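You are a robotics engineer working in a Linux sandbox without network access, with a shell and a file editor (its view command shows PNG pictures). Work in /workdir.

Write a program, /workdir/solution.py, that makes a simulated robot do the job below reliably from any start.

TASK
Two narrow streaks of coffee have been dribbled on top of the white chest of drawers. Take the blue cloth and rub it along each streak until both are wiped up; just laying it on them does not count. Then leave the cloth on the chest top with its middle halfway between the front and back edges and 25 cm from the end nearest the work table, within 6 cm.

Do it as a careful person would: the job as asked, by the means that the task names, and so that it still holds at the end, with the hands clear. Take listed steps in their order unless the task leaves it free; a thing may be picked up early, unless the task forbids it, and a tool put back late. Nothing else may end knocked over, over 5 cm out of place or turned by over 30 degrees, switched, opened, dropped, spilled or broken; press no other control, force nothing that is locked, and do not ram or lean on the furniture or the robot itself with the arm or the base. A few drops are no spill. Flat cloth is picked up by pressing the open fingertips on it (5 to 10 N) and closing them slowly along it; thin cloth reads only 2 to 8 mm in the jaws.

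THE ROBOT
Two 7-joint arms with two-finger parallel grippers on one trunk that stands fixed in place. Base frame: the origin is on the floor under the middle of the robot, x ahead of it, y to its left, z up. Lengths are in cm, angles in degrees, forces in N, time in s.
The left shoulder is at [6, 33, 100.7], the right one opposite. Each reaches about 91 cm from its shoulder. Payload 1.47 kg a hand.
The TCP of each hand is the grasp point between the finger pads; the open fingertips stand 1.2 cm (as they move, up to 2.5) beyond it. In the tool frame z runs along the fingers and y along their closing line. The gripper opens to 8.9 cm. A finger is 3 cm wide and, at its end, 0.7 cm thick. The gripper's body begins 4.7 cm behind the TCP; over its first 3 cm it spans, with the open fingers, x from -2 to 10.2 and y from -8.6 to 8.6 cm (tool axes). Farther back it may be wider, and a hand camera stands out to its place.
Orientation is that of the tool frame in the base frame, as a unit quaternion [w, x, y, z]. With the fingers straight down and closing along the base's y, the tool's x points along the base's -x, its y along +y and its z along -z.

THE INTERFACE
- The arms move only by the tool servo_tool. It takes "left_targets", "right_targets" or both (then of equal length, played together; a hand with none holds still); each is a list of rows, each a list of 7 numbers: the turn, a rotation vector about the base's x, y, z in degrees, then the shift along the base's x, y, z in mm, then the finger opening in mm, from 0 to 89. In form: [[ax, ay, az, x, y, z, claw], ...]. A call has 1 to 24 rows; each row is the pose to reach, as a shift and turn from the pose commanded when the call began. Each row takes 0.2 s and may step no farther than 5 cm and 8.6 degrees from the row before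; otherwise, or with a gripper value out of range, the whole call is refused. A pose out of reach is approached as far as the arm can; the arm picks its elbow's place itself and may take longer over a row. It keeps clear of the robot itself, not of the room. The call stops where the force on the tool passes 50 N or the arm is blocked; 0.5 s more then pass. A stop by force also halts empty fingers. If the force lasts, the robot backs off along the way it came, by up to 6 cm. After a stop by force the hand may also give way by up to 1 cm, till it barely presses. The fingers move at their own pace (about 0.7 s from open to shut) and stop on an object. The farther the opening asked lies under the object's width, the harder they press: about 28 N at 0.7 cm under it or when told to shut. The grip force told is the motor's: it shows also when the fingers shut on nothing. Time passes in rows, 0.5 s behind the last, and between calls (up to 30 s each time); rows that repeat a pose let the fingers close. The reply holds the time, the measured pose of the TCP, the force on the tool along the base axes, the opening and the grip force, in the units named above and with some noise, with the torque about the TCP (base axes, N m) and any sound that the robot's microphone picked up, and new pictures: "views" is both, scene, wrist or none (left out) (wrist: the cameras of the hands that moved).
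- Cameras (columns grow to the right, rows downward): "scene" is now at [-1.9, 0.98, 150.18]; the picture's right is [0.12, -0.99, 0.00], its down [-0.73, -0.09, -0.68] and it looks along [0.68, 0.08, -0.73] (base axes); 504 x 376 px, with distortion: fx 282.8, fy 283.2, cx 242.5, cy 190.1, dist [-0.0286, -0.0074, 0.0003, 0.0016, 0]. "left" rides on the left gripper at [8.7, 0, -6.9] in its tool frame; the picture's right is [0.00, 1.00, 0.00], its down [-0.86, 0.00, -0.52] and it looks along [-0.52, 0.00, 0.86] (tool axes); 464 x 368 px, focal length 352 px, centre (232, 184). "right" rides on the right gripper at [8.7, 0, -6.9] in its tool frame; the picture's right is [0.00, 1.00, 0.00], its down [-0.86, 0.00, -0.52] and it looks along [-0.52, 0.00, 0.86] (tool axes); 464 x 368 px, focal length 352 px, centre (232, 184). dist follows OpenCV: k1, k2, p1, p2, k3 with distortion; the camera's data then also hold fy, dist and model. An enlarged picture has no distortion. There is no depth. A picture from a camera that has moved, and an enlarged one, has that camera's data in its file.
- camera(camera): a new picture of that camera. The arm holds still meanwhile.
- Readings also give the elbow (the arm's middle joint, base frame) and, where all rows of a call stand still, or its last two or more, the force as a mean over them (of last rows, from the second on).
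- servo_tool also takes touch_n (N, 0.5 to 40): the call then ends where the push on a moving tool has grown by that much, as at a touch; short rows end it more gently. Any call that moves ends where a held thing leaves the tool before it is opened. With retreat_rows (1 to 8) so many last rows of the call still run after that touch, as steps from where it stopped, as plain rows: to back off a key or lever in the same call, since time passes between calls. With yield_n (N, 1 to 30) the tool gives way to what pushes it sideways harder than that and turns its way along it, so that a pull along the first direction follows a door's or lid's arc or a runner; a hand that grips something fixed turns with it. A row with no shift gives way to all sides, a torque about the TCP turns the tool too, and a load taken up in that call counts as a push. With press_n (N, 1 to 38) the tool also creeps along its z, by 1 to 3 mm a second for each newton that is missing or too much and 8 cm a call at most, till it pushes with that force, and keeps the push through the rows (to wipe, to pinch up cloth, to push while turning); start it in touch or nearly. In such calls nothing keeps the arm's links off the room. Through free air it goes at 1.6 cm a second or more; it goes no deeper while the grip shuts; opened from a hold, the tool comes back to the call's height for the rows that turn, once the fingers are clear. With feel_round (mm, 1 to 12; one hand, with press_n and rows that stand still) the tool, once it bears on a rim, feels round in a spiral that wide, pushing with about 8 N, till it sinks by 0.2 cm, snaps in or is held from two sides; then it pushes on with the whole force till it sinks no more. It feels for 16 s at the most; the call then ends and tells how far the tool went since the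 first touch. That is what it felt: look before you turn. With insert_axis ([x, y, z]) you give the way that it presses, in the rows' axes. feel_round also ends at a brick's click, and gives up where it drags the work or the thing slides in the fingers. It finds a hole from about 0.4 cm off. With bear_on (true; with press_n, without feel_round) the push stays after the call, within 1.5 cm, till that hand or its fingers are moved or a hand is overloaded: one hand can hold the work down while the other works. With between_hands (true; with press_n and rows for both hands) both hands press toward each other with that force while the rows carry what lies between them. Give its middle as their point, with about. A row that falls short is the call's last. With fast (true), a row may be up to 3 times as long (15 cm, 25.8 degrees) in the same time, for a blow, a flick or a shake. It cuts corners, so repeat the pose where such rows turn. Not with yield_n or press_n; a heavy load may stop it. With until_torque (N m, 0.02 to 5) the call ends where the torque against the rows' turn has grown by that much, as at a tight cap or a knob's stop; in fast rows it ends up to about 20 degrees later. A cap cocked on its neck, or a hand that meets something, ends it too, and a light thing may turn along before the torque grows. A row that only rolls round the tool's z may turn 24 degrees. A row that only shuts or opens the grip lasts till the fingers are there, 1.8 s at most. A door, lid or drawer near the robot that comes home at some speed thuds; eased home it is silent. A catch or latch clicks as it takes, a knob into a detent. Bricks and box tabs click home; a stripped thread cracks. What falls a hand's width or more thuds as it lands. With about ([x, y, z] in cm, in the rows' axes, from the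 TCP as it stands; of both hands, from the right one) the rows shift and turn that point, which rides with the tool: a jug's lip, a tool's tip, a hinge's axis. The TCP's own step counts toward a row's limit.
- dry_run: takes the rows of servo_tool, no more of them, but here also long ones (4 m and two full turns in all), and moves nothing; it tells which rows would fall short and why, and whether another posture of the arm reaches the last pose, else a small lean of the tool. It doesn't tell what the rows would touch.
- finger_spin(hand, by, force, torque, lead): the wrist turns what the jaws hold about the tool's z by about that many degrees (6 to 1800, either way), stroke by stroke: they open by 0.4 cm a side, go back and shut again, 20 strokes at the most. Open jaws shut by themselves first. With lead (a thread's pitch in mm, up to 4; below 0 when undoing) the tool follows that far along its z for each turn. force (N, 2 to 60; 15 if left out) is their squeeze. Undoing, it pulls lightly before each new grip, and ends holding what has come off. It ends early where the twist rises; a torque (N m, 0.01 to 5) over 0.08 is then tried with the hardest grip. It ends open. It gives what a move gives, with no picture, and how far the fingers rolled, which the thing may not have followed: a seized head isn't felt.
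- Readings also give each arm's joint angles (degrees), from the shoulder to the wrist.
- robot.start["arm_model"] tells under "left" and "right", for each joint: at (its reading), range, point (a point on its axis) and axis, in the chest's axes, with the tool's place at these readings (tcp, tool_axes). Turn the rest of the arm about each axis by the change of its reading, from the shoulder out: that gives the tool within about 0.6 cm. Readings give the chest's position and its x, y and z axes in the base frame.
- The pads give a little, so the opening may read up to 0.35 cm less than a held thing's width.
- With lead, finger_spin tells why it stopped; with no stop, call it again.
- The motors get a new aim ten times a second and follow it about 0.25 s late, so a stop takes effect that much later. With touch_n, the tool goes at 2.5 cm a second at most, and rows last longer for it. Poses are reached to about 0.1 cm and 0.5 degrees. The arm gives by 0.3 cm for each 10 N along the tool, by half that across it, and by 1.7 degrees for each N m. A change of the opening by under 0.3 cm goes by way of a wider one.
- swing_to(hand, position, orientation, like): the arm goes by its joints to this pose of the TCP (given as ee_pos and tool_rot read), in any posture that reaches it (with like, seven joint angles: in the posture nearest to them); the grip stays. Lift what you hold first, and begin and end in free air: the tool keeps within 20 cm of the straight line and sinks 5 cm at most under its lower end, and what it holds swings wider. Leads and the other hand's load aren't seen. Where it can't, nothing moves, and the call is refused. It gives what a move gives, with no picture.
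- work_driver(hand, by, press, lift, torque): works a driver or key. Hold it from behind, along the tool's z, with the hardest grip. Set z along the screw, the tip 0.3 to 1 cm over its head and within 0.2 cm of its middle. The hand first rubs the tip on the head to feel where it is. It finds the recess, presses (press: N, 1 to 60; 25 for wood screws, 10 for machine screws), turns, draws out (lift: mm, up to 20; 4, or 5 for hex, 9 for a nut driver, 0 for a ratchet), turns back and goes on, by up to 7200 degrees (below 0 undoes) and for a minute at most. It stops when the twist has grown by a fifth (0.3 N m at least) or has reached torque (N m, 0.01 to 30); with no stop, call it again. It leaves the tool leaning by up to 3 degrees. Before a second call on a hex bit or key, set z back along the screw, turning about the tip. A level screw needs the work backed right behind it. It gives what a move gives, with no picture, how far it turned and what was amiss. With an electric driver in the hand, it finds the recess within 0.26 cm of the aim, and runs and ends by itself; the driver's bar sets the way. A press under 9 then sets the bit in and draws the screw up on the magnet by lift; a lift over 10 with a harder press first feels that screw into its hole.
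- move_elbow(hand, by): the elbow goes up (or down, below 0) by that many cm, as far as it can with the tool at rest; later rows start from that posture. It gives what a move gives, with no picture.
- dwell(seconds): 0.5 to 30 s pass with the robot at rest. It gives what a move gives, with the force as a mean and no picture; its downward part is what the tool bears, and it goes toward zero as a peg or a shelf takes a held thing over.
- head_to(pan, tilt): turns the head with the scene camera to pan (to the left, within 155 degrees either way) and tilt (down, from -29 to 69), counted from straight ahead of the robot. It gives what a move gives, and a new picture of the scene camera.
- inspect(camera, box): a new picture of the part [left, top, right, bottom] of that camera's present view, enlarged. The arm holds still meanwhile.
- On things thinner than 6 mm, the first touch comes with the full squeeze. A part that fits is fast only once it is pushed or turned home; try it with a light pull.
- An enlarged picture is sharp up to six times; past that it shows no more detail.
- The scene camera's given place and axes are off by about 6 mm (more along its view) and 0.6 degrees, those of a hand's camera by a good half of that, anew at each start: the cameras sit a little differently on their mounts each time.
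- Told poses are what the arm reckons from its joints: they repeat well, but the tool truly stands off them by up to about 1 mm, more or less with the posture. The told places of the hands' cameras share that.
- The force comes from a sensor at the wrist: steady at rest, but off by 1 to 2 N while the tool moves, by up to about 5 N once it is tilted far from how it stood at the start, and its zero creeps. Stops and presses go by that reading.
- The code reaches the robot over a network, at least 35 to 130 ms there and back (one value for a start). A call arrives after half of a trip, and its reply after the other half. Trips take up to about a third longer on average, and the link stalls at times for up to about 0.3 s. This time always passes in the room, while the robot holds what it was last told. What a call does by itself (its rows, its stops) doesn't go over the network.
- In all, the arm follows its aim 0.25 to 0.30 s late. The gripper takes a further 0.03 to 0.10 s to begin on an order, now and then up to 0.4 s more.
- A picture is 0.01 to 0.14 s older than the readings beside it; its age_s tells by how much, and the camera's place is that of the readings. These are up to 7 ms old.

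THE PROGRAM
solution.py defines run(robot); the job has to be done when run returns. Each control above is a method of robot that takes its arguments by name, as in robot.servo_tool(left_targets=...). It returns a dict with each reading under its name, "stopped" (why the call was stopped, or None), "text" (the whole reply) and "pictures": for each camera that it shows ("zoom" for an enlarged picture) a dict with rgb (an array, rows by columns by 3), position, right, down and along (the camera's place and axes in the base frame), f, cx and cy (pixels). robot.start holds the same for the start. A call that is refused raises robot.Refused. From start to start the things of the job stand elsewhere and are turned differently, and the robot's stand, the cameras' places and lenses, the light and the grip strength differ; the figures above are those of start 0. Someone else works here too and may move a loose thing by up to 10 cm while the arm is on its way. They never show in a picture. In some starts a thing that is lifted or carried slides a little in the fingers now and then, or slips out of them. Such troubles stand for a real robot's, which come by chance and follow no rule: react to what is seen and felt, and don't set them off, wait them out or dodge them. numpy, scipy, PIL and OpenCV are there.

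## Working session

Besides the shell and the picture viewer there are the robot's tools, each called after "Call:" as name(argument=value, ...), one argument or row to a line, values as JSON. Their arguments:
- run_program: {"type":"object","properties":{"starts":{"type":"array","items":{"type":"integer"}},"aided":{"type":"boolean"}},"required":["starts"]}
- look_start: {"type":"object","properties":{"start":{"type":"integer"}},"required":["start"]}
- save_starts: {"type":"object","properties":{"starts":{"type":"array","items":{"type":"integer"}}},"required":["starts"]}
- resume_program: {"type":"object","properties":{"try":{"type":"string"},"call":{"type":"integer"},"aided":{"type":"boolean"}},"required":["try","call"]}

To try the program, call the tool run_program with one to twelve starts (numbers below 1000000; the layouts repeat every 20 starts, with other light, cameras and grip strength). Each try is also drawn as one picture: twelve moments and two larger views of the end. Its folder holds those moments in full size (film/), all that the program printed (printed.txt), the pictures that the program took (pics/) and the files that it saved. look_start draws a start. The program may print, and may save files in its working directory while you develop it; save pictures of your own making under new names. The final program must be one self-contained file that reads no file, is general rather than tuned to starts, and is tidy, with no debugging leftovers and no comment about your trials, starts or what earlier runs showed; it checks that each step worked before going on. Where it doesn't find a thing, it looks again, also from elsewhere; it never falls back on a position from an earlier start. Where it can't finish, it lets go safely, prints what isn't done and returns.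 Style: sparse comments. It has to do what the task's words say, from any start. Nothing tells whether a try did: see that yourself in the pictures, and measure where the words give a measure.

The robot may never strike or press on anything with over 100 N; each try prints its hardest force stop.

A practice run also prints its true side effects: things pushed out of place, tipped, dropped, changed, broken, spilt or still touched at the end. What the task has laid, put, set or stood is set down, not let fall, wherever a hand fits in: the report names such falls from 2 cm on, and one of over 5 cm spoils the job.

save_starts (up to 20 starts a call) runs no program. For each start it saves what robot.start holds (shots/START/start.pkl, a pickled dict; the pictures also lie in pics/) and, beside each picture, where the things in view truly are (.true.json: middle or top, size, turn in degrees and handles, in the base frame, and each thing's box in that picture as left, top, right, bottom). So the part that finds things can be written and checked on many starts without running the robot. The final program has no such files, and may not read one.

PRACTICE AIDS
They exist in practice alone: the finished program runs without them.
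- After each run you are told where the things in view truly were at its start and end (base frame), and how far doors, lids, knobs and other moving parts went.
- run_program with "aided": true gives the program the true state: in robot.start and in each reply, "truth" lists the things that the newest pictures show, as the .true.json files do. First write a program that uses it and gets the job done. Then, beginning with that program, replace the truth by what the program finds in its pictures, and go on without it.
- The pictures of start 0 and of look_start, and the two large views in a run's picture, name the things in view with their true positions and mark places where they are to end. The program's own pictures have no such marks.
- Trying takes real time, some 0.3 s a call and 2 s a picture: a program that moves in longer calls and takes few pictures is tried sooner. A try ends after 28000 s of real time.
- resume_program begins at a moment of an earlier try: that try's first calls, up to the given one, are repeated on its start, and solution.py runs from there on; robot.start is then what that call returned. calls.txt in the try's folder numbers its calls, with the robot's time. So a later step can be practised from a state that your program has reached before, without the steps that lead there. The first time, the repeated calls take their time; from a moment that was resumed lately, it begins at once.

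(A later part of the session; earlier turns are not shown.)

Call:
run_program(
  starts=[3,6,7,8,10,12],
)

```text
start 3: the program ran to its end; ended at 288 s after 207 calls; force stops 0; side effects: none; picture: runs/007_start3/film.png
truly, at the start (base frame, cm): smooth polishing cloth middle [77.8, 5.8, 85.1], its own corners [[67.8, 16.2, 85.1], [67.2, -3.6, 85.1], [87.1, -4.2, 85.1], [87.6, 15.5, 85.1]], 100% lying open; stock chest top top [69.0, 10.0, 85.0], turned -90.0 degrees; gift box lid middle [58.0, 28.0, 88.0], turned -90.0 degrees; small gift box middle [58.0, 28.0, 86.7], turned -90.0 degrees; gift box lid middle [58.0, 41.0, 88.0], turned -90.0 degrees; small gift box middle [58.0, 41.0, 86.7], turned -90.0 degrees; sponge middle [70.0, 27.0, 86.6]; top stock chest drawer middle [62.4, 10.0, 72.3], slid to 0.0 (shut 0.0, open 34.3); bead tube rack middle [82.0, 34.0, 86.7], turned -90.0 degrees
truly, at the end (base frame, cm): smooth polishing cloth middle [69.3, -4.9, 85.9], its own corners [[63.8, -1.9, 85.3], [65.1, -10.8, 85.1], [73.9, -13.0, 85.3], [74.1, -0.1, 85.3]], 42% lying open; stock chest top top [69.0, 10.0, 85.0], turned -90.0 degrees; gift box lid middle [58.0, 28.0, 88.0], turned -90.0 degrees; small gift box middle [58.0, 28.0, 86.7], turned -90.0 degrees; dial middle [81.0, -16.6, 89.8], turned to 0.0 degrees (shut 0.0, open 355.0); sponge middle [70.0, 27.0, 86.6]; top stock chest drawer middle [62.4, 10.0, 72.3], slid to 0.0 (shut 0.0, open 34.3); kitchen timer middle [81.0, -16.6, 86.7], turned -90.0 degrees; measuring jug middle [32.5, -59.5, 83.2], turned 95.0 degrees; bead tube stopper middle [83.3, 26.1, 94.4], turned -90.0 degrees; seed bead tube middle [83.3, 26.1, 90.2], turned -90.0 degrees; bead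 tube stopper middle [83.1, 30.2, 94.4], turned -99.0 degrees; seed bead tube middle [83.1, 30.2, 90.2], turned -99.0 degrees; cleaner lid middle [52.9, -61.0, 87.0], turned to -0.0 degrees (shut 0.0, open 105.0); bead tube stopper middle [82.9, 34.2, 94.4], turned -98.0 degrees; gift box lid middle [58.0, 41.0, 88.0], turned -90.0 degrees
truly, parts that move: top stock chest drawer slides from 0 (shut) to 343 (open) mm: 0 at the start, 0 to 0 on the way, 0 at the end; cleaner lid turns from 0 (shut) to 105 (open) degrees: -0 at the start, -0 to -0 on the way, -0 at the end; dial turns from 0 (shut) to 355 (open) degrees: 0 at the start, 0 to 0 on the way, 0 at the end; second stock chest drawer slides from 0 (shut) to 343 (open) mm: 0 at the start, 0 to 0 on the way, 0 at the end
Not done: the coffee isn't all wiped up.

start 6: the program ran to its end; ended at 133 s after 63 calls; force stops 0; side effects: none; picture: runs/007_start6/film.png
truly, at the start (base frame, cm): smooth polishing cloth middle [67.8, 5.8, 85.1], its own corners [[57.8, 16.2, 85.1], [57.2, -3.6, 85.1], [77.1, -4.2, 85.1], [77.6, 15.5, 85.1]], 100% lying open; stock chest top top [59.0, 10.0, 85.0], turned -90.0 degrees; gift box lid middle [48.0, 28.0, 88.0], turned -90.0 degrees; small gift box middle [48.0, 28.0, 86.7], turned -90.0 degrees; sponge middle [60.0, 27.0, 86.6]; gift box lid middle [48.0, 41.0, 88.0], turned -90.0 degrees; small gift box middle [48.0, 41.0, 86.7], turned -90.0 degrees; seed bead tube middle [72.0, 24.0, 90.2], turned -93.0 degrees; seed bead tube middle [72.0, 28.0, 90.2], turned -102.0 degrees; seed bead tube middle [72.0, 32.0, 90.2], turned -101.0 degrees; top stock chest drawer middle [52.4, 10.0, 72.3], slid to 0.0 (shut 0.0, open 34.3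); seed bead tube middle [72.0, 36.0, 90.2], turned -100.0 degrees; bead tube stopper middle [72.0, 40.0, 94.4], turned -92.0 degrees; bead tube rack middle [72.0, 34.0, 86.7], turned -90.0 degrees; bead tube stopper middle [72.0, 44.0, 94.4], turned -75.0 degrees; seed bead tube middle [72.0, 44.0, 90.2], turned -75.0 degrees
truly, at the end (base frame, cm): smooth polishing cloth middle [59.1, -5.9, 85.9], its own corners [[53.1, -0.6, 85.1], [54.3, -8.2, 85.0], [60.6, -13.7, 85.1], [63.5, -5.8, 85.5]], 45% lying open; stock chest top top [59.0, 10.0, 85.0], turned -90.0 degrees; dial middle [71.0, -9.8, 89.8], turned to 0.0 degrees (shut 0.0, open 355.0); kitchen timer middle [71.0, -9.8, 86.7], turned -90.0 degrees; gift box lid middle [48.0, 28.0, 88.0], turned -90.0 degrees; small gift box middle [48.0, 28.0, 86.7], turned -90.0 degrees; sponge middle [60.0, 27.0, 86.6]; bead tube stopper middle [72.0, 24.0, 94.4], turned -93.0 degrees; top stock chest drawer middle [52.4, 10.0, 72.3], slid to 0.0 (shut 0.0, open 34.3); seed bead tube middle [72.0, 24.0, 90.2], turned -93.0 degrees; measuring jug middle [22.5, -59.5, 83.2], turned 95.0 degrees; cleaner lid middle [42.9, -61.0, 87.0], turned to -0.0 degrees (shut 0.0, open 105.0); bead tube stopper middle [72.0, 28.0, 94.4], turned -102.0 degrees; seed bead tube middle [72.0, 28.0, 90.2], turned -102.0 degrees; cleaner start button middle [35.8, -63.0, 81.1], slid to -0.0 (shut 0.0, open 0.2); bead tube stopper middle [72.0, 32.0, 94.4], turned -101.0 degrees
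truly, parts that move: top stock chest drawer slides from 0 (shut) to 343 (open) mm: 0 at the start, 0 to 0 on the way, 0 at the end; dial turns from 0 (shut) to 355 (open) degrees: 0 at the start, 0 to 0 on the way, 0 at the end; cleaner lid turns from 0 (shut) to 105 (open) degrees: -0 at the start, -0 to -0 on the way, -0 at the end; cleaner start button slides from 0 (shut) to 2 (open) mm: -0 at the start, -0 to -0 on the way, -0 at the end; second stock chest drawer slides from 0 (shut) to 343 (open) mm: 0 at the start, 0 to 0 on the way, 0 at the end
Both streaks are wiped up and the cloth is in its place.

start 7: the program ran to its end; ended at 129 s after 76 calls; force stops 0; side effects: none; picture: runs/007_start7/film.png
truly, at the start (base frame, cm): smooth polishing cloth middle [77.8, 5.8, 85.1], its own corners [[67.8, 16.1, 85.1], [67.2, -3.6, 85.1], [87.1, -4.2, 85.1], [87.6, 15.5, 85.1]], 100% lying open; stock chest top top [69.0, 10.0, 85.0], turned -90.0 degrees; gift box lid middle [58.0, 28.0, 88.0], turned -90.0 degrees; small gift box middle [58.0, 28.0, 86.7], turned -90.0 degrees; gift box lid middle [58.0, 41.0, 88.0], turned -90.0 degrees; small gift box middle [58.0, 41.0, 86.7], turned -90.0 degrees; sponge middle [70.0, 27.0, 86.6]
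truly, at the end (base frame, cm): smooth polishing cloth middle [67.8, -6.1, 85.8], its own corners [[61.2, 2.7, 85.1], [62.7, -8.6, 85.5], [68.2, -13.1, 85.1], [73.2, -7.0, 85.7]], 42% lying open; stock chest top top [69.0, 10.0, 85.0], turned -90.0 degrees; gift box lid middle [58.0, 28.0, 88.0], turned -90.0 degrees; dial middle [81.0, -16.3, 89.8], turned to 0.0 degrees (shut 0.0, open 355.0); small gift box middle [58.0, 28.0, 86.7], turned -90.0 degrees; sponge middle [70.0, 27.0, 86.6]; top stock chest drawer middle [62.4, 10.0, 72.3], slid to 0.0 (shut 0.0, open 34.3); kitchen timer middle [81.0, -16.3, 86.7], turned -90.0 degrees; measuring jug middle [32.5, -59.5, 83.2], turned 95.0 degrees; cleaner lid middle [52.8, -61.0, 87.0], turned to -0.0 degrees (shut 0.0, open 105.0); seed bead tube middle [82.0, 32.0, 90.2], turned -101.0 degrees; cleaner start button middle [45.8, -63.0, 81.1], slid to -0.0 (shut 0.0, open 0.2); gift box lid middle [58.0, 41.0, 88.0], turned -90.0 degrees; small gift box middle [58.0, 41.0, 86.7], turned -90.0 degrees; bead tube rack middle [82.0, 34.0, 86.7], turned -90.0 degrees
truly, parts that move: cleaner lid turns from 0 (shut) to 105 (open) degrees: -0 at the start, -0 to -0 on the way, -0 at the end; top stock chest drawer slides from 0 (shut) to 343 (open) mm: 0 at the start, 0 to 0 on the way, 0 at the end; dial turns from 0 (shut) to 355 (open) degrees: 0 at the start, 0 to 0 on the way, 0 at the end; second stock chest drawer slides from 0 (shut) to 343 (open) mm: 0 at the start, 0 to 0 on the way, 0 at the end; cleaner start button slides from 0 (shut) to 2 (open) mm: -0 at the start, -0 to -0 on the way, -0 at the end
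Both streaks are wiped up and the cloth is in its place.

start 8: the program ran to its end; ended at 110 s after 53 calls; force stops 0; side effects: none; picture: runs/007_start8/film.png
truly, at the start (base frame, cm): smooth polishing cloth middle [72.8, 5.8, 85.1], its own corners [[62.8, 16.1, 85.1], [62.2, -3.6, 85.1], [82.1, -4.2, 85.1], [82.6, 15.5, 85.1]], 100% lying open; stock chest top top [64.0, 10.0, 85.0], turned -90.0 degrees; gift box lid middle [53.0, 28.0, 88.0], turned -90.0 degrees; small gift box middle [53.0, 28.0, 86.7], turned -90.0 degrees; dial middle [76.0, -17.8, 89.8], turned to 0.0 degrees (shut 0.0, open 355.0); kitchen timer middle [76.0, -17.8, 86.7], turned -90.0 degrees; gift box lid middle [53.0, 41.0, 88.0], turned -90.0 degrees; sponge middle [65.0, 27.0, 86.6]; small gift box middle [53.0, 41.0, 86.7], turned -90.0 degrees
truly, at the end (base frame, cm): smooth polishing cloth middle [63.8, -5.6, 85.8], its own corners [[59.3, -1.2, 85.1], [58.3, -10.5, 85.3], [71.2, -14.2, 85.1], [70.8, -1.1, 85.2]], 48% lying open; stock chest top top [64.0, 10.0, 85.0], turned -90.0 degrees; gift box lid middle [53.0, 28.0, 88.0], turned -90.0 degrees; small gift box middle [53.0, 28.0, 86.7], turned -90.0 degrees; dial middle [76.0, -17.8, 89.8], turned to 0.0 degrees (shut 0.0, open 355.0); sponge middle [65.0, 27.0, 86.6]; top stock chest drawer middle [57.4, 10.0, 72.3], slid to 0.0 (shut 0.0, open 34.3); bead tube stopper middle [77.0, 24.0, 94.4], turned -93.0 degrees; kitchen timer middle [76.0, -17.8, 86.7], turned -90.0 degrees; measuring jug middle [27.5, -59.5, 83.2], turned 95.0 degrees; seed bead tube middle [77.0, 24.0, 90.2], turned -93.0 degrees; bead tube stopper middle [77.0, 28.0, 94.4], turned -102.0 degrees;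 cleaner lid middle [47.8, -61.0, 87.0], turned to -0.0 degrees (shut 0.0, open 105.0); seed bead tube middle [77.0, 28.0, 90.2], turned -102.0 degrees; bead tube stopper middle [77.0, 32.0, 94.4], turned -101.0 degrees; cleaner start button middle [40.8, -63.0, 81.1], slid to -0.0 (shut 0.0, open 0.2)
truly, parts that move: dial turns from 0 (shut) to 355 (open) degrees: 0 at the start, 0 to 0 on the way, 0 at the end; cleaner lid turns from 0 (shut) to 105 (open) degrees: -0 at the start, -0 to -0 on the way, -0 at the end; cleaner start button slides from 0 (shut) to 2 (open) mm: -0 at the start, -0 to -0 on the way, -0 at the end; top stock chest drawer slides from 0 (shut) to 343 (open) mm: 0 at the start, 0 to 0 on the way, 0 at the end; second stock chest drawer slides from 0 (shut) to 343 (open) mm: 0 at the start, 0 to 0 on the way, 0 at the end
Both streaks are wiped up and the cloth is in its place.

start 10: the program ran to its end; ended at 107 s after 53 calls; force stops 0; side effects: none; picture: runs/007_start10/film.png
truly, at the start (base frame, cm): smooth polishing cloth middle [72.8, 5.8, 85.1], its own corners [[62.8, 16.1, 85.1], [62.2, -3.6, 85.1], [82.1, -4.2, 85.1], [82.6, 15.5, 85.1]], 100% lying open; stock chest top top [64.0, 10.0, 85.0], turned -90.0 degrees; gift box lid middle [53.0, 28.0, 88.0], turned -90.0 degrees; small gift box middle [53.0, 28.0, 86.7], turned -90.0 degrees; gift box lid middle [53.0, 41.0, 88.0], turned -90.0 degrees; sponge middle [65.0, 27.0, 86.6]; small gift box middle [53.0, 41.0, 86.7], turned -90.0 degrees; cleaner lid middle [47.8, -61.0, 87.0], turned to -0.0 degrees (shut 0.0, open 105.0); dial middle [80.4, -23.0, 89.8], turned to 0.0 degrees (shut 0.0, open 355.0); kitchen timer middle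 [80.4, -23.0, 86.7], turned -90.0 degrees; top stock chest drawer middle [57.4, 10.0, 72.3], slid to 0.0 (shut 0.0, open 34.3); ultrasonic cleaner middle [46.7, -61.0, 81.3], turned -90.0 degrees; measuring jug middle [27.5, -59.5, 83.2], turned 95.0 degrees
truly, at the end (base frame, cm): smooth polishing cloth middle [64.4, -5.9, 85.8], its own corners [[61.1, -3.3, 85.0], [58.0, -9.1, 85.2], [71.5, -13.7, 85.1], [71.7, 0.3, 85.1]], 47% lying open; stock chest top top [64.0, 10.0, 85.0], turned -90.0 degrees; gift box lid middle [53.0, 28.0, 88.0], turned -90.0 degrees; small gift box middle [53.0, 28.0, 86.7], turned -90.0 degrees; sponge middle [65.0, 27.0, 86.6]; top stock chest drawer middle [57.4, 10.0, 72.3], slid to 0.0 (shut 0.0, open 34.3); measuring jug middle [27.5, -59.5, 83.2], turned 95.0 degrees; seed bead tube middle [77.0, 28.0, 90.2], turned -102.0 degrees; cleaner lid middle [47.8, -61.0, 87.0], turned to -0.0 degrees (shut 0.0, open 105.0); dial middle [80.4, -23.0, 89.8], turned to 0.0 degrees (shut 0.0, open 355.0); kitchen timer middle [80.4, -23.0, 86.7], turned -90.0 degrees; cleaner start button middle [40.8, -63.0, 81.1], slid to -0.0 (shut 0.0, open 0.2); gift box lid middle [53.0, 41.0, 88.0], turned -90.0 degrees; ultrasonic cleaner middle [46.7, -61.0, 81.3], turned -90.0 degrees; small gift box middle [53.0, 41.0, 86.7], turned -90.0 degrees; seed bead tube middle [77.0, 36.0, 90.2], turned -100.0 degrees
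truly, parts that move: cleaner lid turns from 0 (shut) to 105 (open) degrees: -0 at the start, -0 to -0 on the way, -0 at the end; dial turns from 0 (shut) to 355 (open) degrees: 0 at the start, 0 to 0 on the way, 0 at the end; top stock chest drawer slides from 0 (shut) to 343 (open) mm: 0 at the start, 0 to 0 on the way, 0 at the end; second stock chest drawer slides from 0 (shut) to 343 (open) mm: 0 at the start, 0 to 0 on the way, 0 at the end; cleaner start button slides from 0 (shut) to 2 (open) mm: -0 at the start, -0 to -0 on the way, -0 at the end
Both streaks are wiped up and the cloth is in its place.

start 12: the program ran to its end; ended at 109 s after 60 calls; force stops 0; side effects: none; picture: runs/007_start12/film.png
truly, at the start (base frame, cm): smooth polishing cloth middle [77.8, 5.8, 85.1], its own corners [[67.8, 16.1, 85.1], [67.2, -3.6, 85.1], [87.1, -4.2, 85.1], [87.6, 15.5, 85.1]], 100% lying open; stock chest top top [69.0, 10.0, 85.0], turned -90.0 degrees; dial middle [71.9, -23.0, 89.8], turned to 0.0 degrees (shut 0.0, open 355.0); gift box lid middle [58.0, 28.0, 88.0], turned -90.0 degrees; kitchen timer middle [71.9, -23.0, 86.7], turned -90.0 degrees; small gift box middle [58.0, 28.0, 86.7], turned -90.0 degrees; gift box lid middle [58.0, 41.0, 88.0], turned -90.0 degrees; small gift box middle [58.0, 41.0, 86.7], turned -90.0 degrees; sponge middle [70.0, 27.0, 86.6]
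truly, at the end (base frame, cm): smooth polishing cloth middle [69.8, -6.5, 85.8], its own corners [[64.8, -4.2, 85.0], [65.5, -10.0, 85.1], [74.2, -15.2, 85.5], [75.1, -4.2, 85.4]], 47% lying open; stock chest top top [69.0, 10.0, 85.0], turned -90.0 degrees; dial middle [71.9, -23.0, 89.8], turned to 0.0 degrees (shut 0.0, open 355.0); kitchen timer middle [71.9, -23.0, 86.7], turned -90.0 degrees; gift box lid middle [58.0, 28.0, 88.0], turned -90.0 degrees; small gift box middle [58.0, 28.0, 86.7], turned -90.0 degrees; sponge middle [70.0, 27.0, 86.6]; top stock chest drawer middle [62.4, 10.0, 72.3], slid to 0.0 (shut 0.0, open 34.3); bead tube stopper middle [82.0, 24.0, 94.4], turned -93.0 degrees; measuring jug middle [32.5, -59.5, 83.2], turned 95.0 degrees; seed bead tube middle [82.0, 24.0, 90.2], turned -93.0 degrees; bead tube stopper middle [82.0, 28.0, 94.4], turned -102.0 degrees; seed bead tube middle [82.0, 28.0, 90.2], turned -102.0 degrees; bead tube stopper middle [82.0, 32.0, 94.4], turned -101.0 degrees; cleaner lid middle [52.8, -61.0, 87.0], turned to -0.0 degrees (shut 0.0, open 105.0); seed bead tube middle [82.0, 32.0, 90.2], turned -101.0 degrees
truly, parts that move: dial turns from 0 (shut) to 355 (open) degrees: 0 at the start, 0 to 0 on the way, 0 at the end; cleaner lid turns from 0 (shut) to 105 (open) degrees: -0 at the start, -0 to -0 on the way, -0 at the end; cleaner start button slides from 0 (shut) to 2 (open) mm: -0 at the start, -0 to -0 on the way, -0 at the end; top stock chest drawer slides from 0 (shut) to 343 (open) mm: 0 at the start, 0 to 0 on the way, 0 at the end; second stock chest drawer slides from 0 (shut) to 343 (open) mm: 0 at the start, 0 to 0 on the way, 0 at the end
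Both streaks are wiped up and the cloth is in its place.
```

```bash
cd /workdir; ls runs | tail -20; ls runs/007_start3 runs/007_start3/pics | head -100; cat runs/007_start3/printed.txt
```

```text
005_start11
005_start12
005_start13
005_start15
005_start19
005_start2
005_start27
005_start3
005_start4
005_start5
005_start9
006_start1
006_start2
006_start4
007_start10
007_start12
007_start3
007_start6
007_start7
007_start8
runs/007_start3:
calls.txt
film
film.png
log.txt
pics
printed.txt
solution.py

runs/007_start3/pics:
000_left.json
000_left.png
000_right.json
000_right.png
000_scene.json
000_scene.png
001_left.json
001_left.png
002_right.json
002_right.png
003_scene.json
003_scene.png
004_zoom.json
004_zoom.png
008_left.json
008_left.png
012_left.json
012_left.png
015_left.json
015_left.png
058_scene.json
058_scene.png
059_zoom.json
059_zoom.png
078_scene.json
078_scene.png
079_zoom.json
079_zoom.png
098_scene.json
098_scene.png
099_zoom.json
099_zoom.png
118_scene.json
118_scene.png
119_zoom.json
119_zoom.png
130_left.json
130_left.png
131_scene.json
131_scene.png
132_zoom.json
132_zoom.png
134_left.json
134_left.png
137_left.json
137_left.png
139_left.json
139_left.png
161_scene.json
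161_scene.png
162_zoom.json
162_zoom.png
180_scene.json
180_scene.png
181_zoom.json
181_zoom.png
199_scene.json
199_scene.png
200_zoom.json
200_zoom.png
218_scene.json
218_scene.png
219_zoom.json
219_zoom.png
229_left.json
229_left.png
231_scene.json
231_scene.png
232_zoom.json
232_zoom.png
Not done: the coffee isn't all wiped up.
```

```bash
cd /workdir; cat dev/see.py
```

```text
"""Wipe two streaks of coffee off the chest of drawers with the blue cloth, then lay the cloth down."""
from dataclasses import dataclass

import cv2
import numpy as np
from scipy import ndimage
from scipy.signal import find_peaks
from scipy.spatial.transform import Rotation

FROM_END = 25.0      # cm from the end by the work table, which is on the robot's right, to the cloth's place
CELL = 0.25          # cm per cell of a top view
AHEAD = (60.0, 0.0)  # middle of the area that is searched


class GiveUp(Exception):
    pass


class ClothLost(Exception):
    pass


# ---------------------------------------------------------------- seeing

def project(pic, points):
    """Pixels of base-frame points; far outside the picture where they can't be seen."""
    rel = np.asarray(points, float) - pic["position"]
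    depth = np.maximum(rel @ pic["along"], 1e-3)
    x, y = np.clip(rel @ pic["right"] / depth, -1.6, 1.6), np.clip(rel @ pic["down"] / depth, -1.6, 1.6)
    if pic.get("dist") is not None:
        k1, k2, p1, p2, k3 = pic["dist"]
        r2 = x * x + y * y
        gain = 1 + r2 * (k1 + r2 * (k2 + r2 * k3))
        x, y = (x * gain + 2 * p1 * x * y + p2 * (r2 + 2 * x * x),
                y * gain + 2 * p2 * x * y + p1 * (r2 + 2 * y * y))
    return np.stack([pic["f"] * x + pic["cx"], pic.get("fy", pic["f"]) * y + pic["cy"]], -1)


def grid(centre, half, yaw=0.0, cell=CELL):
    """Base-frame xy of a square grid; its first index runs along yaw, its second to the left of that."""
    steps = np.arange(-half, half + cell / 2, cell)
    ahead, left = np.array([np.cos(yaw), np.sin(yaw)]), np.array([-np.sin(yaw), np.cos(yaw)])
    return np.asarray(centre)[:2] + steps[:, None, None] * ahead + steps[None, :, None] * left


def resample(pic, image, xy, z):
    """An image in the picture's pixels, laid on the level plane z; also where the picture covers it."""
    uv = project(pic, np.dstack([xy, np.full(xy.shape[:2], z)])).astype(np.float32)
    rows, cols = image.shape[:2]
    covered = (uv[..., 0] > 1) & (uv[..., 0] < cols - 2) & (uv[..., 1] > 1) & (uv[..., 1] < rows - 2)
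    return cv2.remap(image.astype(np.float32), uv[..., 0], uv[..., 1], cv2.INTER_LINEAR), covered


def balanced(pic, white=None):
    """The picture's colours, scaled so that its white surfaces read 1."""
    rgb = cv2.GaussianBlur(pic["rgb"].astype(np.float32), (0, 0), 0.7) + 2
    return rgb / (white_of(pic) if white is None else white)


def white_of(pic):
    rgb = pic["rgb"][::2, ::2].reshape(-1, 3).astype(np.float32) + 2
    pale = rgb[(rgb.min(1) > 0.72 * rgb.max(1)) & (rgb.mean(1) > 0.45 * np.percentile(rgb.mean(1), 95))]
    if len(pale) < 50:
        return np.full(3, 170, np.float32)
    return np.median(pale[pale.mean(1) >= np.percentile(pale.mean(1), 40)], 0)


def is_blue(rgb):
    r, g, b = np.moveaxis(rgb, -1, 0)
    return (b > 1.3 * r) & (b > 1.1 * g) & (g > 1.03 * r) & (b > 0.18)


def is_coffee(rgb):
    r, g, b = np.moveaxis(rgb, -1, 0)
    return (r > 1.2 * g) & (r > 1.28 * b) & (g > 0.9 * b) & (g < 0.42) & (r < 0.55)


def is_plain(rgb):
    return (rgb.min(-1) > 0.86 * rgb.max(-1)) & (rgb.mean(-1) > 0.45)


def blobs(mask, least):
    labels, count = ndimage.label(mask, np.ones((3, 3)))
    sizes = np.bincount(labels.ravel(), minlength=count + 1)
    return [labels == i for i in np.argsort(-sizes) if i and sizes[i] >= least]


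def grown(mask, cells):
    return cv2.dilate(mask.astype(np.uint8), cv2.getStructuringElement(cv2.MORPH_ELLIPSE, (2 * cells + 1,) * 2)) > 0


def coffee_on_white(pic):
    """Pixels of dark brown patches that have only plain white or the cloth round them."""
    rgb = balanced(pic)
    coffee, plain = is_coffee(rgb), is_plain(rgb) | grown(is_blue(rgb), 2)
    found = np.zeros(coffee.shape, bool)
    for blob in blobs(grown(coffee, 2), 50):
        rim = grown(blob, 5) & ~grown(blob, 2)
        if not (blob[[0, -1]].any() or blob[:, [0, -1]].any()) and plain[rim].mean() > 0.9:
            found |= blob & (rgb.mean(-1) < 0.6 * np.median(rgb[rim])) & ~is_blue(rgb)
    return found


@dataclass
class Patch:
    """A stretch to be wiped, from its end near the robot to its far end."""
    near: np.ndarray
    far: np.ndarray
    width: float

    @classmethod
    def around(cls, points, axis=None):
        middle = points.mean(0)
        if axis is None:
            axis = np.linalg.eigh(np.cov(points.T))[1][:, 1]
        axis = axis if axis @ middle > 0 else -axis
        across = np.array([-axis[1], axis[0]])
        along, side = (points - middle) @ axis, (points - middle) @ across
        middle = middle + across * (side.min() + side.max()) / 2
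        return cls(middle + axis * (along.min() - CELL), middle + axis * (along.max() + CELL), np.ptp(side))

    @property
    def middle(self):
        return (self.near + self.far) / 2

    @property
    def length(self):
        return np.linalg.norm(self.far - self.near)

    @property
    def axis(self):
        return (self.far - self.near) / self.length


def find_streaks(pic, z):
    xy = grid(AHEAD, 50)
    mask = resample(pic, coffee_on_white(pic), xy, z)[0] > 0.5
    patches = [Patch.around(xy[blob & mask]) for blob in blobs(grown(mask, 3), 15 / CELL ** 2)]
    return [p for p in patches if 4 < p.length < 30 and p.width < min(5.0, 0.6 * p.length)]


def find_height(pics):
    """Height of the level plane on which the cameras agree about the coffee and the cloth."""
    xy = grid(AHEAD, 50, cell=0.5)
    marks = []
    for pic in pics:
        rgb = balanced(pic)
        marks.append(np.dstack([coffee_on_white(pic), is_blue(rgb), is_plain(rgb)]))
    heights, scores = np.arange(60.0, 105.0, 0.5), []
    for z in heights:
        views = [cv2.GaussianBlur(resample(pic, mark, xy, z)[0], (0, 0), 1.5) for pic, mark in zip(pics, marks)]
        agreement = np.zeros(2)
        for i, a in enumerate(views):
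            for b in views[:i]:
                both = (a[..., :2] * b[..., :2]).sum((0, 1))
                one = (a[..., :2] * b[..., 2:] + b[..., :2] * a[..., 2:]).sum((0, 1))
                agreement += both / (both + 0.5 * one + 10)
        scores.append(agreement.sum())
    best = int(np.argmax(scores))
    return heights[best] if scores[best] > 0.8 and 0 < best < len(heights) - 1 else None


@dataclass
class Top:
    """The chest top, as distances from a point on it: back and front along inward, the end along rightward."""
    origin: np.ndarray
    yaw: float
    front: float
    back: float
    end: float

    @property
    def inward(self):
        return np.array([np.cos(self.yaw), np.sin(self.yaw)])

    @property
    def rightward(self):
        return np.array([np.sin(self.yaw), -np.cos(self.yaw)])

    @property
    def cloth_place(self):
        return self.origin + self.inward * (self.front + self.back) / 2 + self.rightward * (self.end - FROM_END)

    def margin(self, xy):
        """How far points lie inside the front, back and end edges."""
        u, v = (xy - self.origin) @ self.inward, (xy - self.origin) @ self.rightward
        return np.minimum(np.minimum(u - self.front, self.back - u), self.end - v)


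def edge_profile(shade, usable):
    """Step in brightness from each row of a top view to the next, where most of the row shares it."""
    slope = ndimage.gaussian_filter(shade, (1.2, 4), order=(1, 0))
    profile = np.zeros(len(slope))
    for i, (row, ok) in enumerate(zip(slope, usable)):
        if ok.sum() * CELL > 8:
            profile[i] = np.median(row[ok])
    return profile


def find_top(pic, z, streaks):
    """The first long straight edges in front of, behind and to the right of the streaks."""
    origin = np.mean([s.middle for s in streaks], 0)
    steps = np.arange(-50, 50 + CELL / 2, CELL)
    along_chest, across_chest = np.abs(steps) < 18, (steps > -5) & (steps < 20)
    rgb = balanced(pic)

    def profiles(yaw):
        view, covered = resample(pic, rgb, grid(origin, 50, yaw), z)
        usable = ~grown((view.min(-1) < 0.8 * view.max(-1)) | (view.mean(-1) < 0.2) | ~covered, 5)
        shade = np.log(view.mean(-1) + 0.02)
        return (edge_profile(shade[:, along_chest], usable[:, along_chest]),
                edge_profile(shade.T[:, across_chest], usable.T[:, across_chest]))

    def sharpness(yaw):
        return sum((p ** 2).sum() for p in profiles(yaw))

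    yaw = max(np.radians(np.arange(-24, 25, 3)), key=sharpness)
    yaw = max(yaw + np.radians(np.arange(-2, 2.1, 1)), key=sharpness)
    inward, sideways = (steps[find_peaks(np.abs(p), height=0.01)[0]] for p in profiles(yaw))
    top = Top(origin, yaw, 0.0, 0.0, 0.0)
    ends = np.array([p for s in streaks for p in (s.near, s.far)]) - origin
    fronts = inward[inward < (ends @ top.inward).min()]
    backs = inward[inward > max((ends @ top.inward).max(), fronts.max(initial=-50) + 30)]
    rights = -sideways[-sideways > (ends @ top.rightward).max() + 2]
    if not (len(fronts) and len(backs) and len(rights)):
        return None
    top.front, top.back, top.end = fronts.max(), backs.min(), rights.min()
    return top


@dataclass
class Cloth:
    cells: np.ndarray    # xy of the top-view cells that it covers
    whole: bool          # nothing hides its outline

    @property
    def middle(self):
        return self.cells.mean(0)

    @property
    def area(self):
        return len(self.cells) * CELL ** 2


def find_cloth(pic, z, top=None, white=None):
    rgb = balanced(pic, white)
    xy = grid(AHEAD, 50)
    view, covered = resample(pic, rgb, xy, z)
    blue = is_blue(view) & covered
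    if top is not None:
        blue &= top.margin(xy) > -6
    found = blobs(grown(blue, 2), 40 / CELL ** 2)
    if not found:
        return None
    blob = ndimage.binary_erosion(ndimage.binary_fill_holes(found[0]), iterations=2)
    rim = grown(blob, 6) & ~grown(blob, 3)
    hidden = ~covered | (view.max(-1) < 0.4)
    return Cloth(xy[blob], hidden[rim].mean() < 0.1)


def cloth_has_moved(pic, z, cloth, white):
    """Whether the picture shows cloth where there was none, or bare top where it lay."""
    xy = grid(cloth.middle, 25)
    view, covered = resample(pic, balanced(pic, white), xy, z)
    was = np.zeros(covered.shape, bool)
    was[tuple(np.clip(np.rint((cloth.cells - xy[0, 0]) / CELL).astype(int), 0, len(was) - 1).T)] = True
    slack = round(2.0 / CELL)
    changed = (is_blue(view) & ~grown(was, slack)) | (is_plain(view) & ~grown(~was, slack))
    return (changed & covered).sum() * CELL ** 2 > 12


def find_smears(pic, z, top, streak):
    """What is left of a streak, as a patch or None, and how much of its place the picture shows."""
    xy = grid(streak.middle, streak.length / 2 + 10, np.arctan2(streak.axis[1], streak.axis[0]))
    rgb = balanced(pic)
    view, covered = resample(pic, rgb, xy, z)
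    tint = cv2.GaussianBlur(resample(pic, np.log(rgb[..., 1] / rgb[..., 2]), xy, z)[0], (0, 0), 1.5)
    along = np.clip((xy - streak.near) @ streak.axis, 0, streak.length)
    distance = np.linalg.norm(xy - streak.near - along[..., None] * streak.axis, axis=-1)
    visible = ~grown(is_blue(view) | ~covered, 2) & (top.margin(xy) > 1)
    clean = tint[visible & is_plain(view)]
    if len(clean) < 100:
        return None, 0.0
    level = np.median(clean)
    stained = visible & (distance < 6.5) & (tint - level > max(0.025, 7 * np.median(np.abs(clean - level))))
    spots = blobs(stained, 0.6 / CELL ** 2)
    patch = Patch.around(xy[np.any(spots, 0)], streak.axis) if spots else None
    return patch, visible[distance < 2].mean()
```

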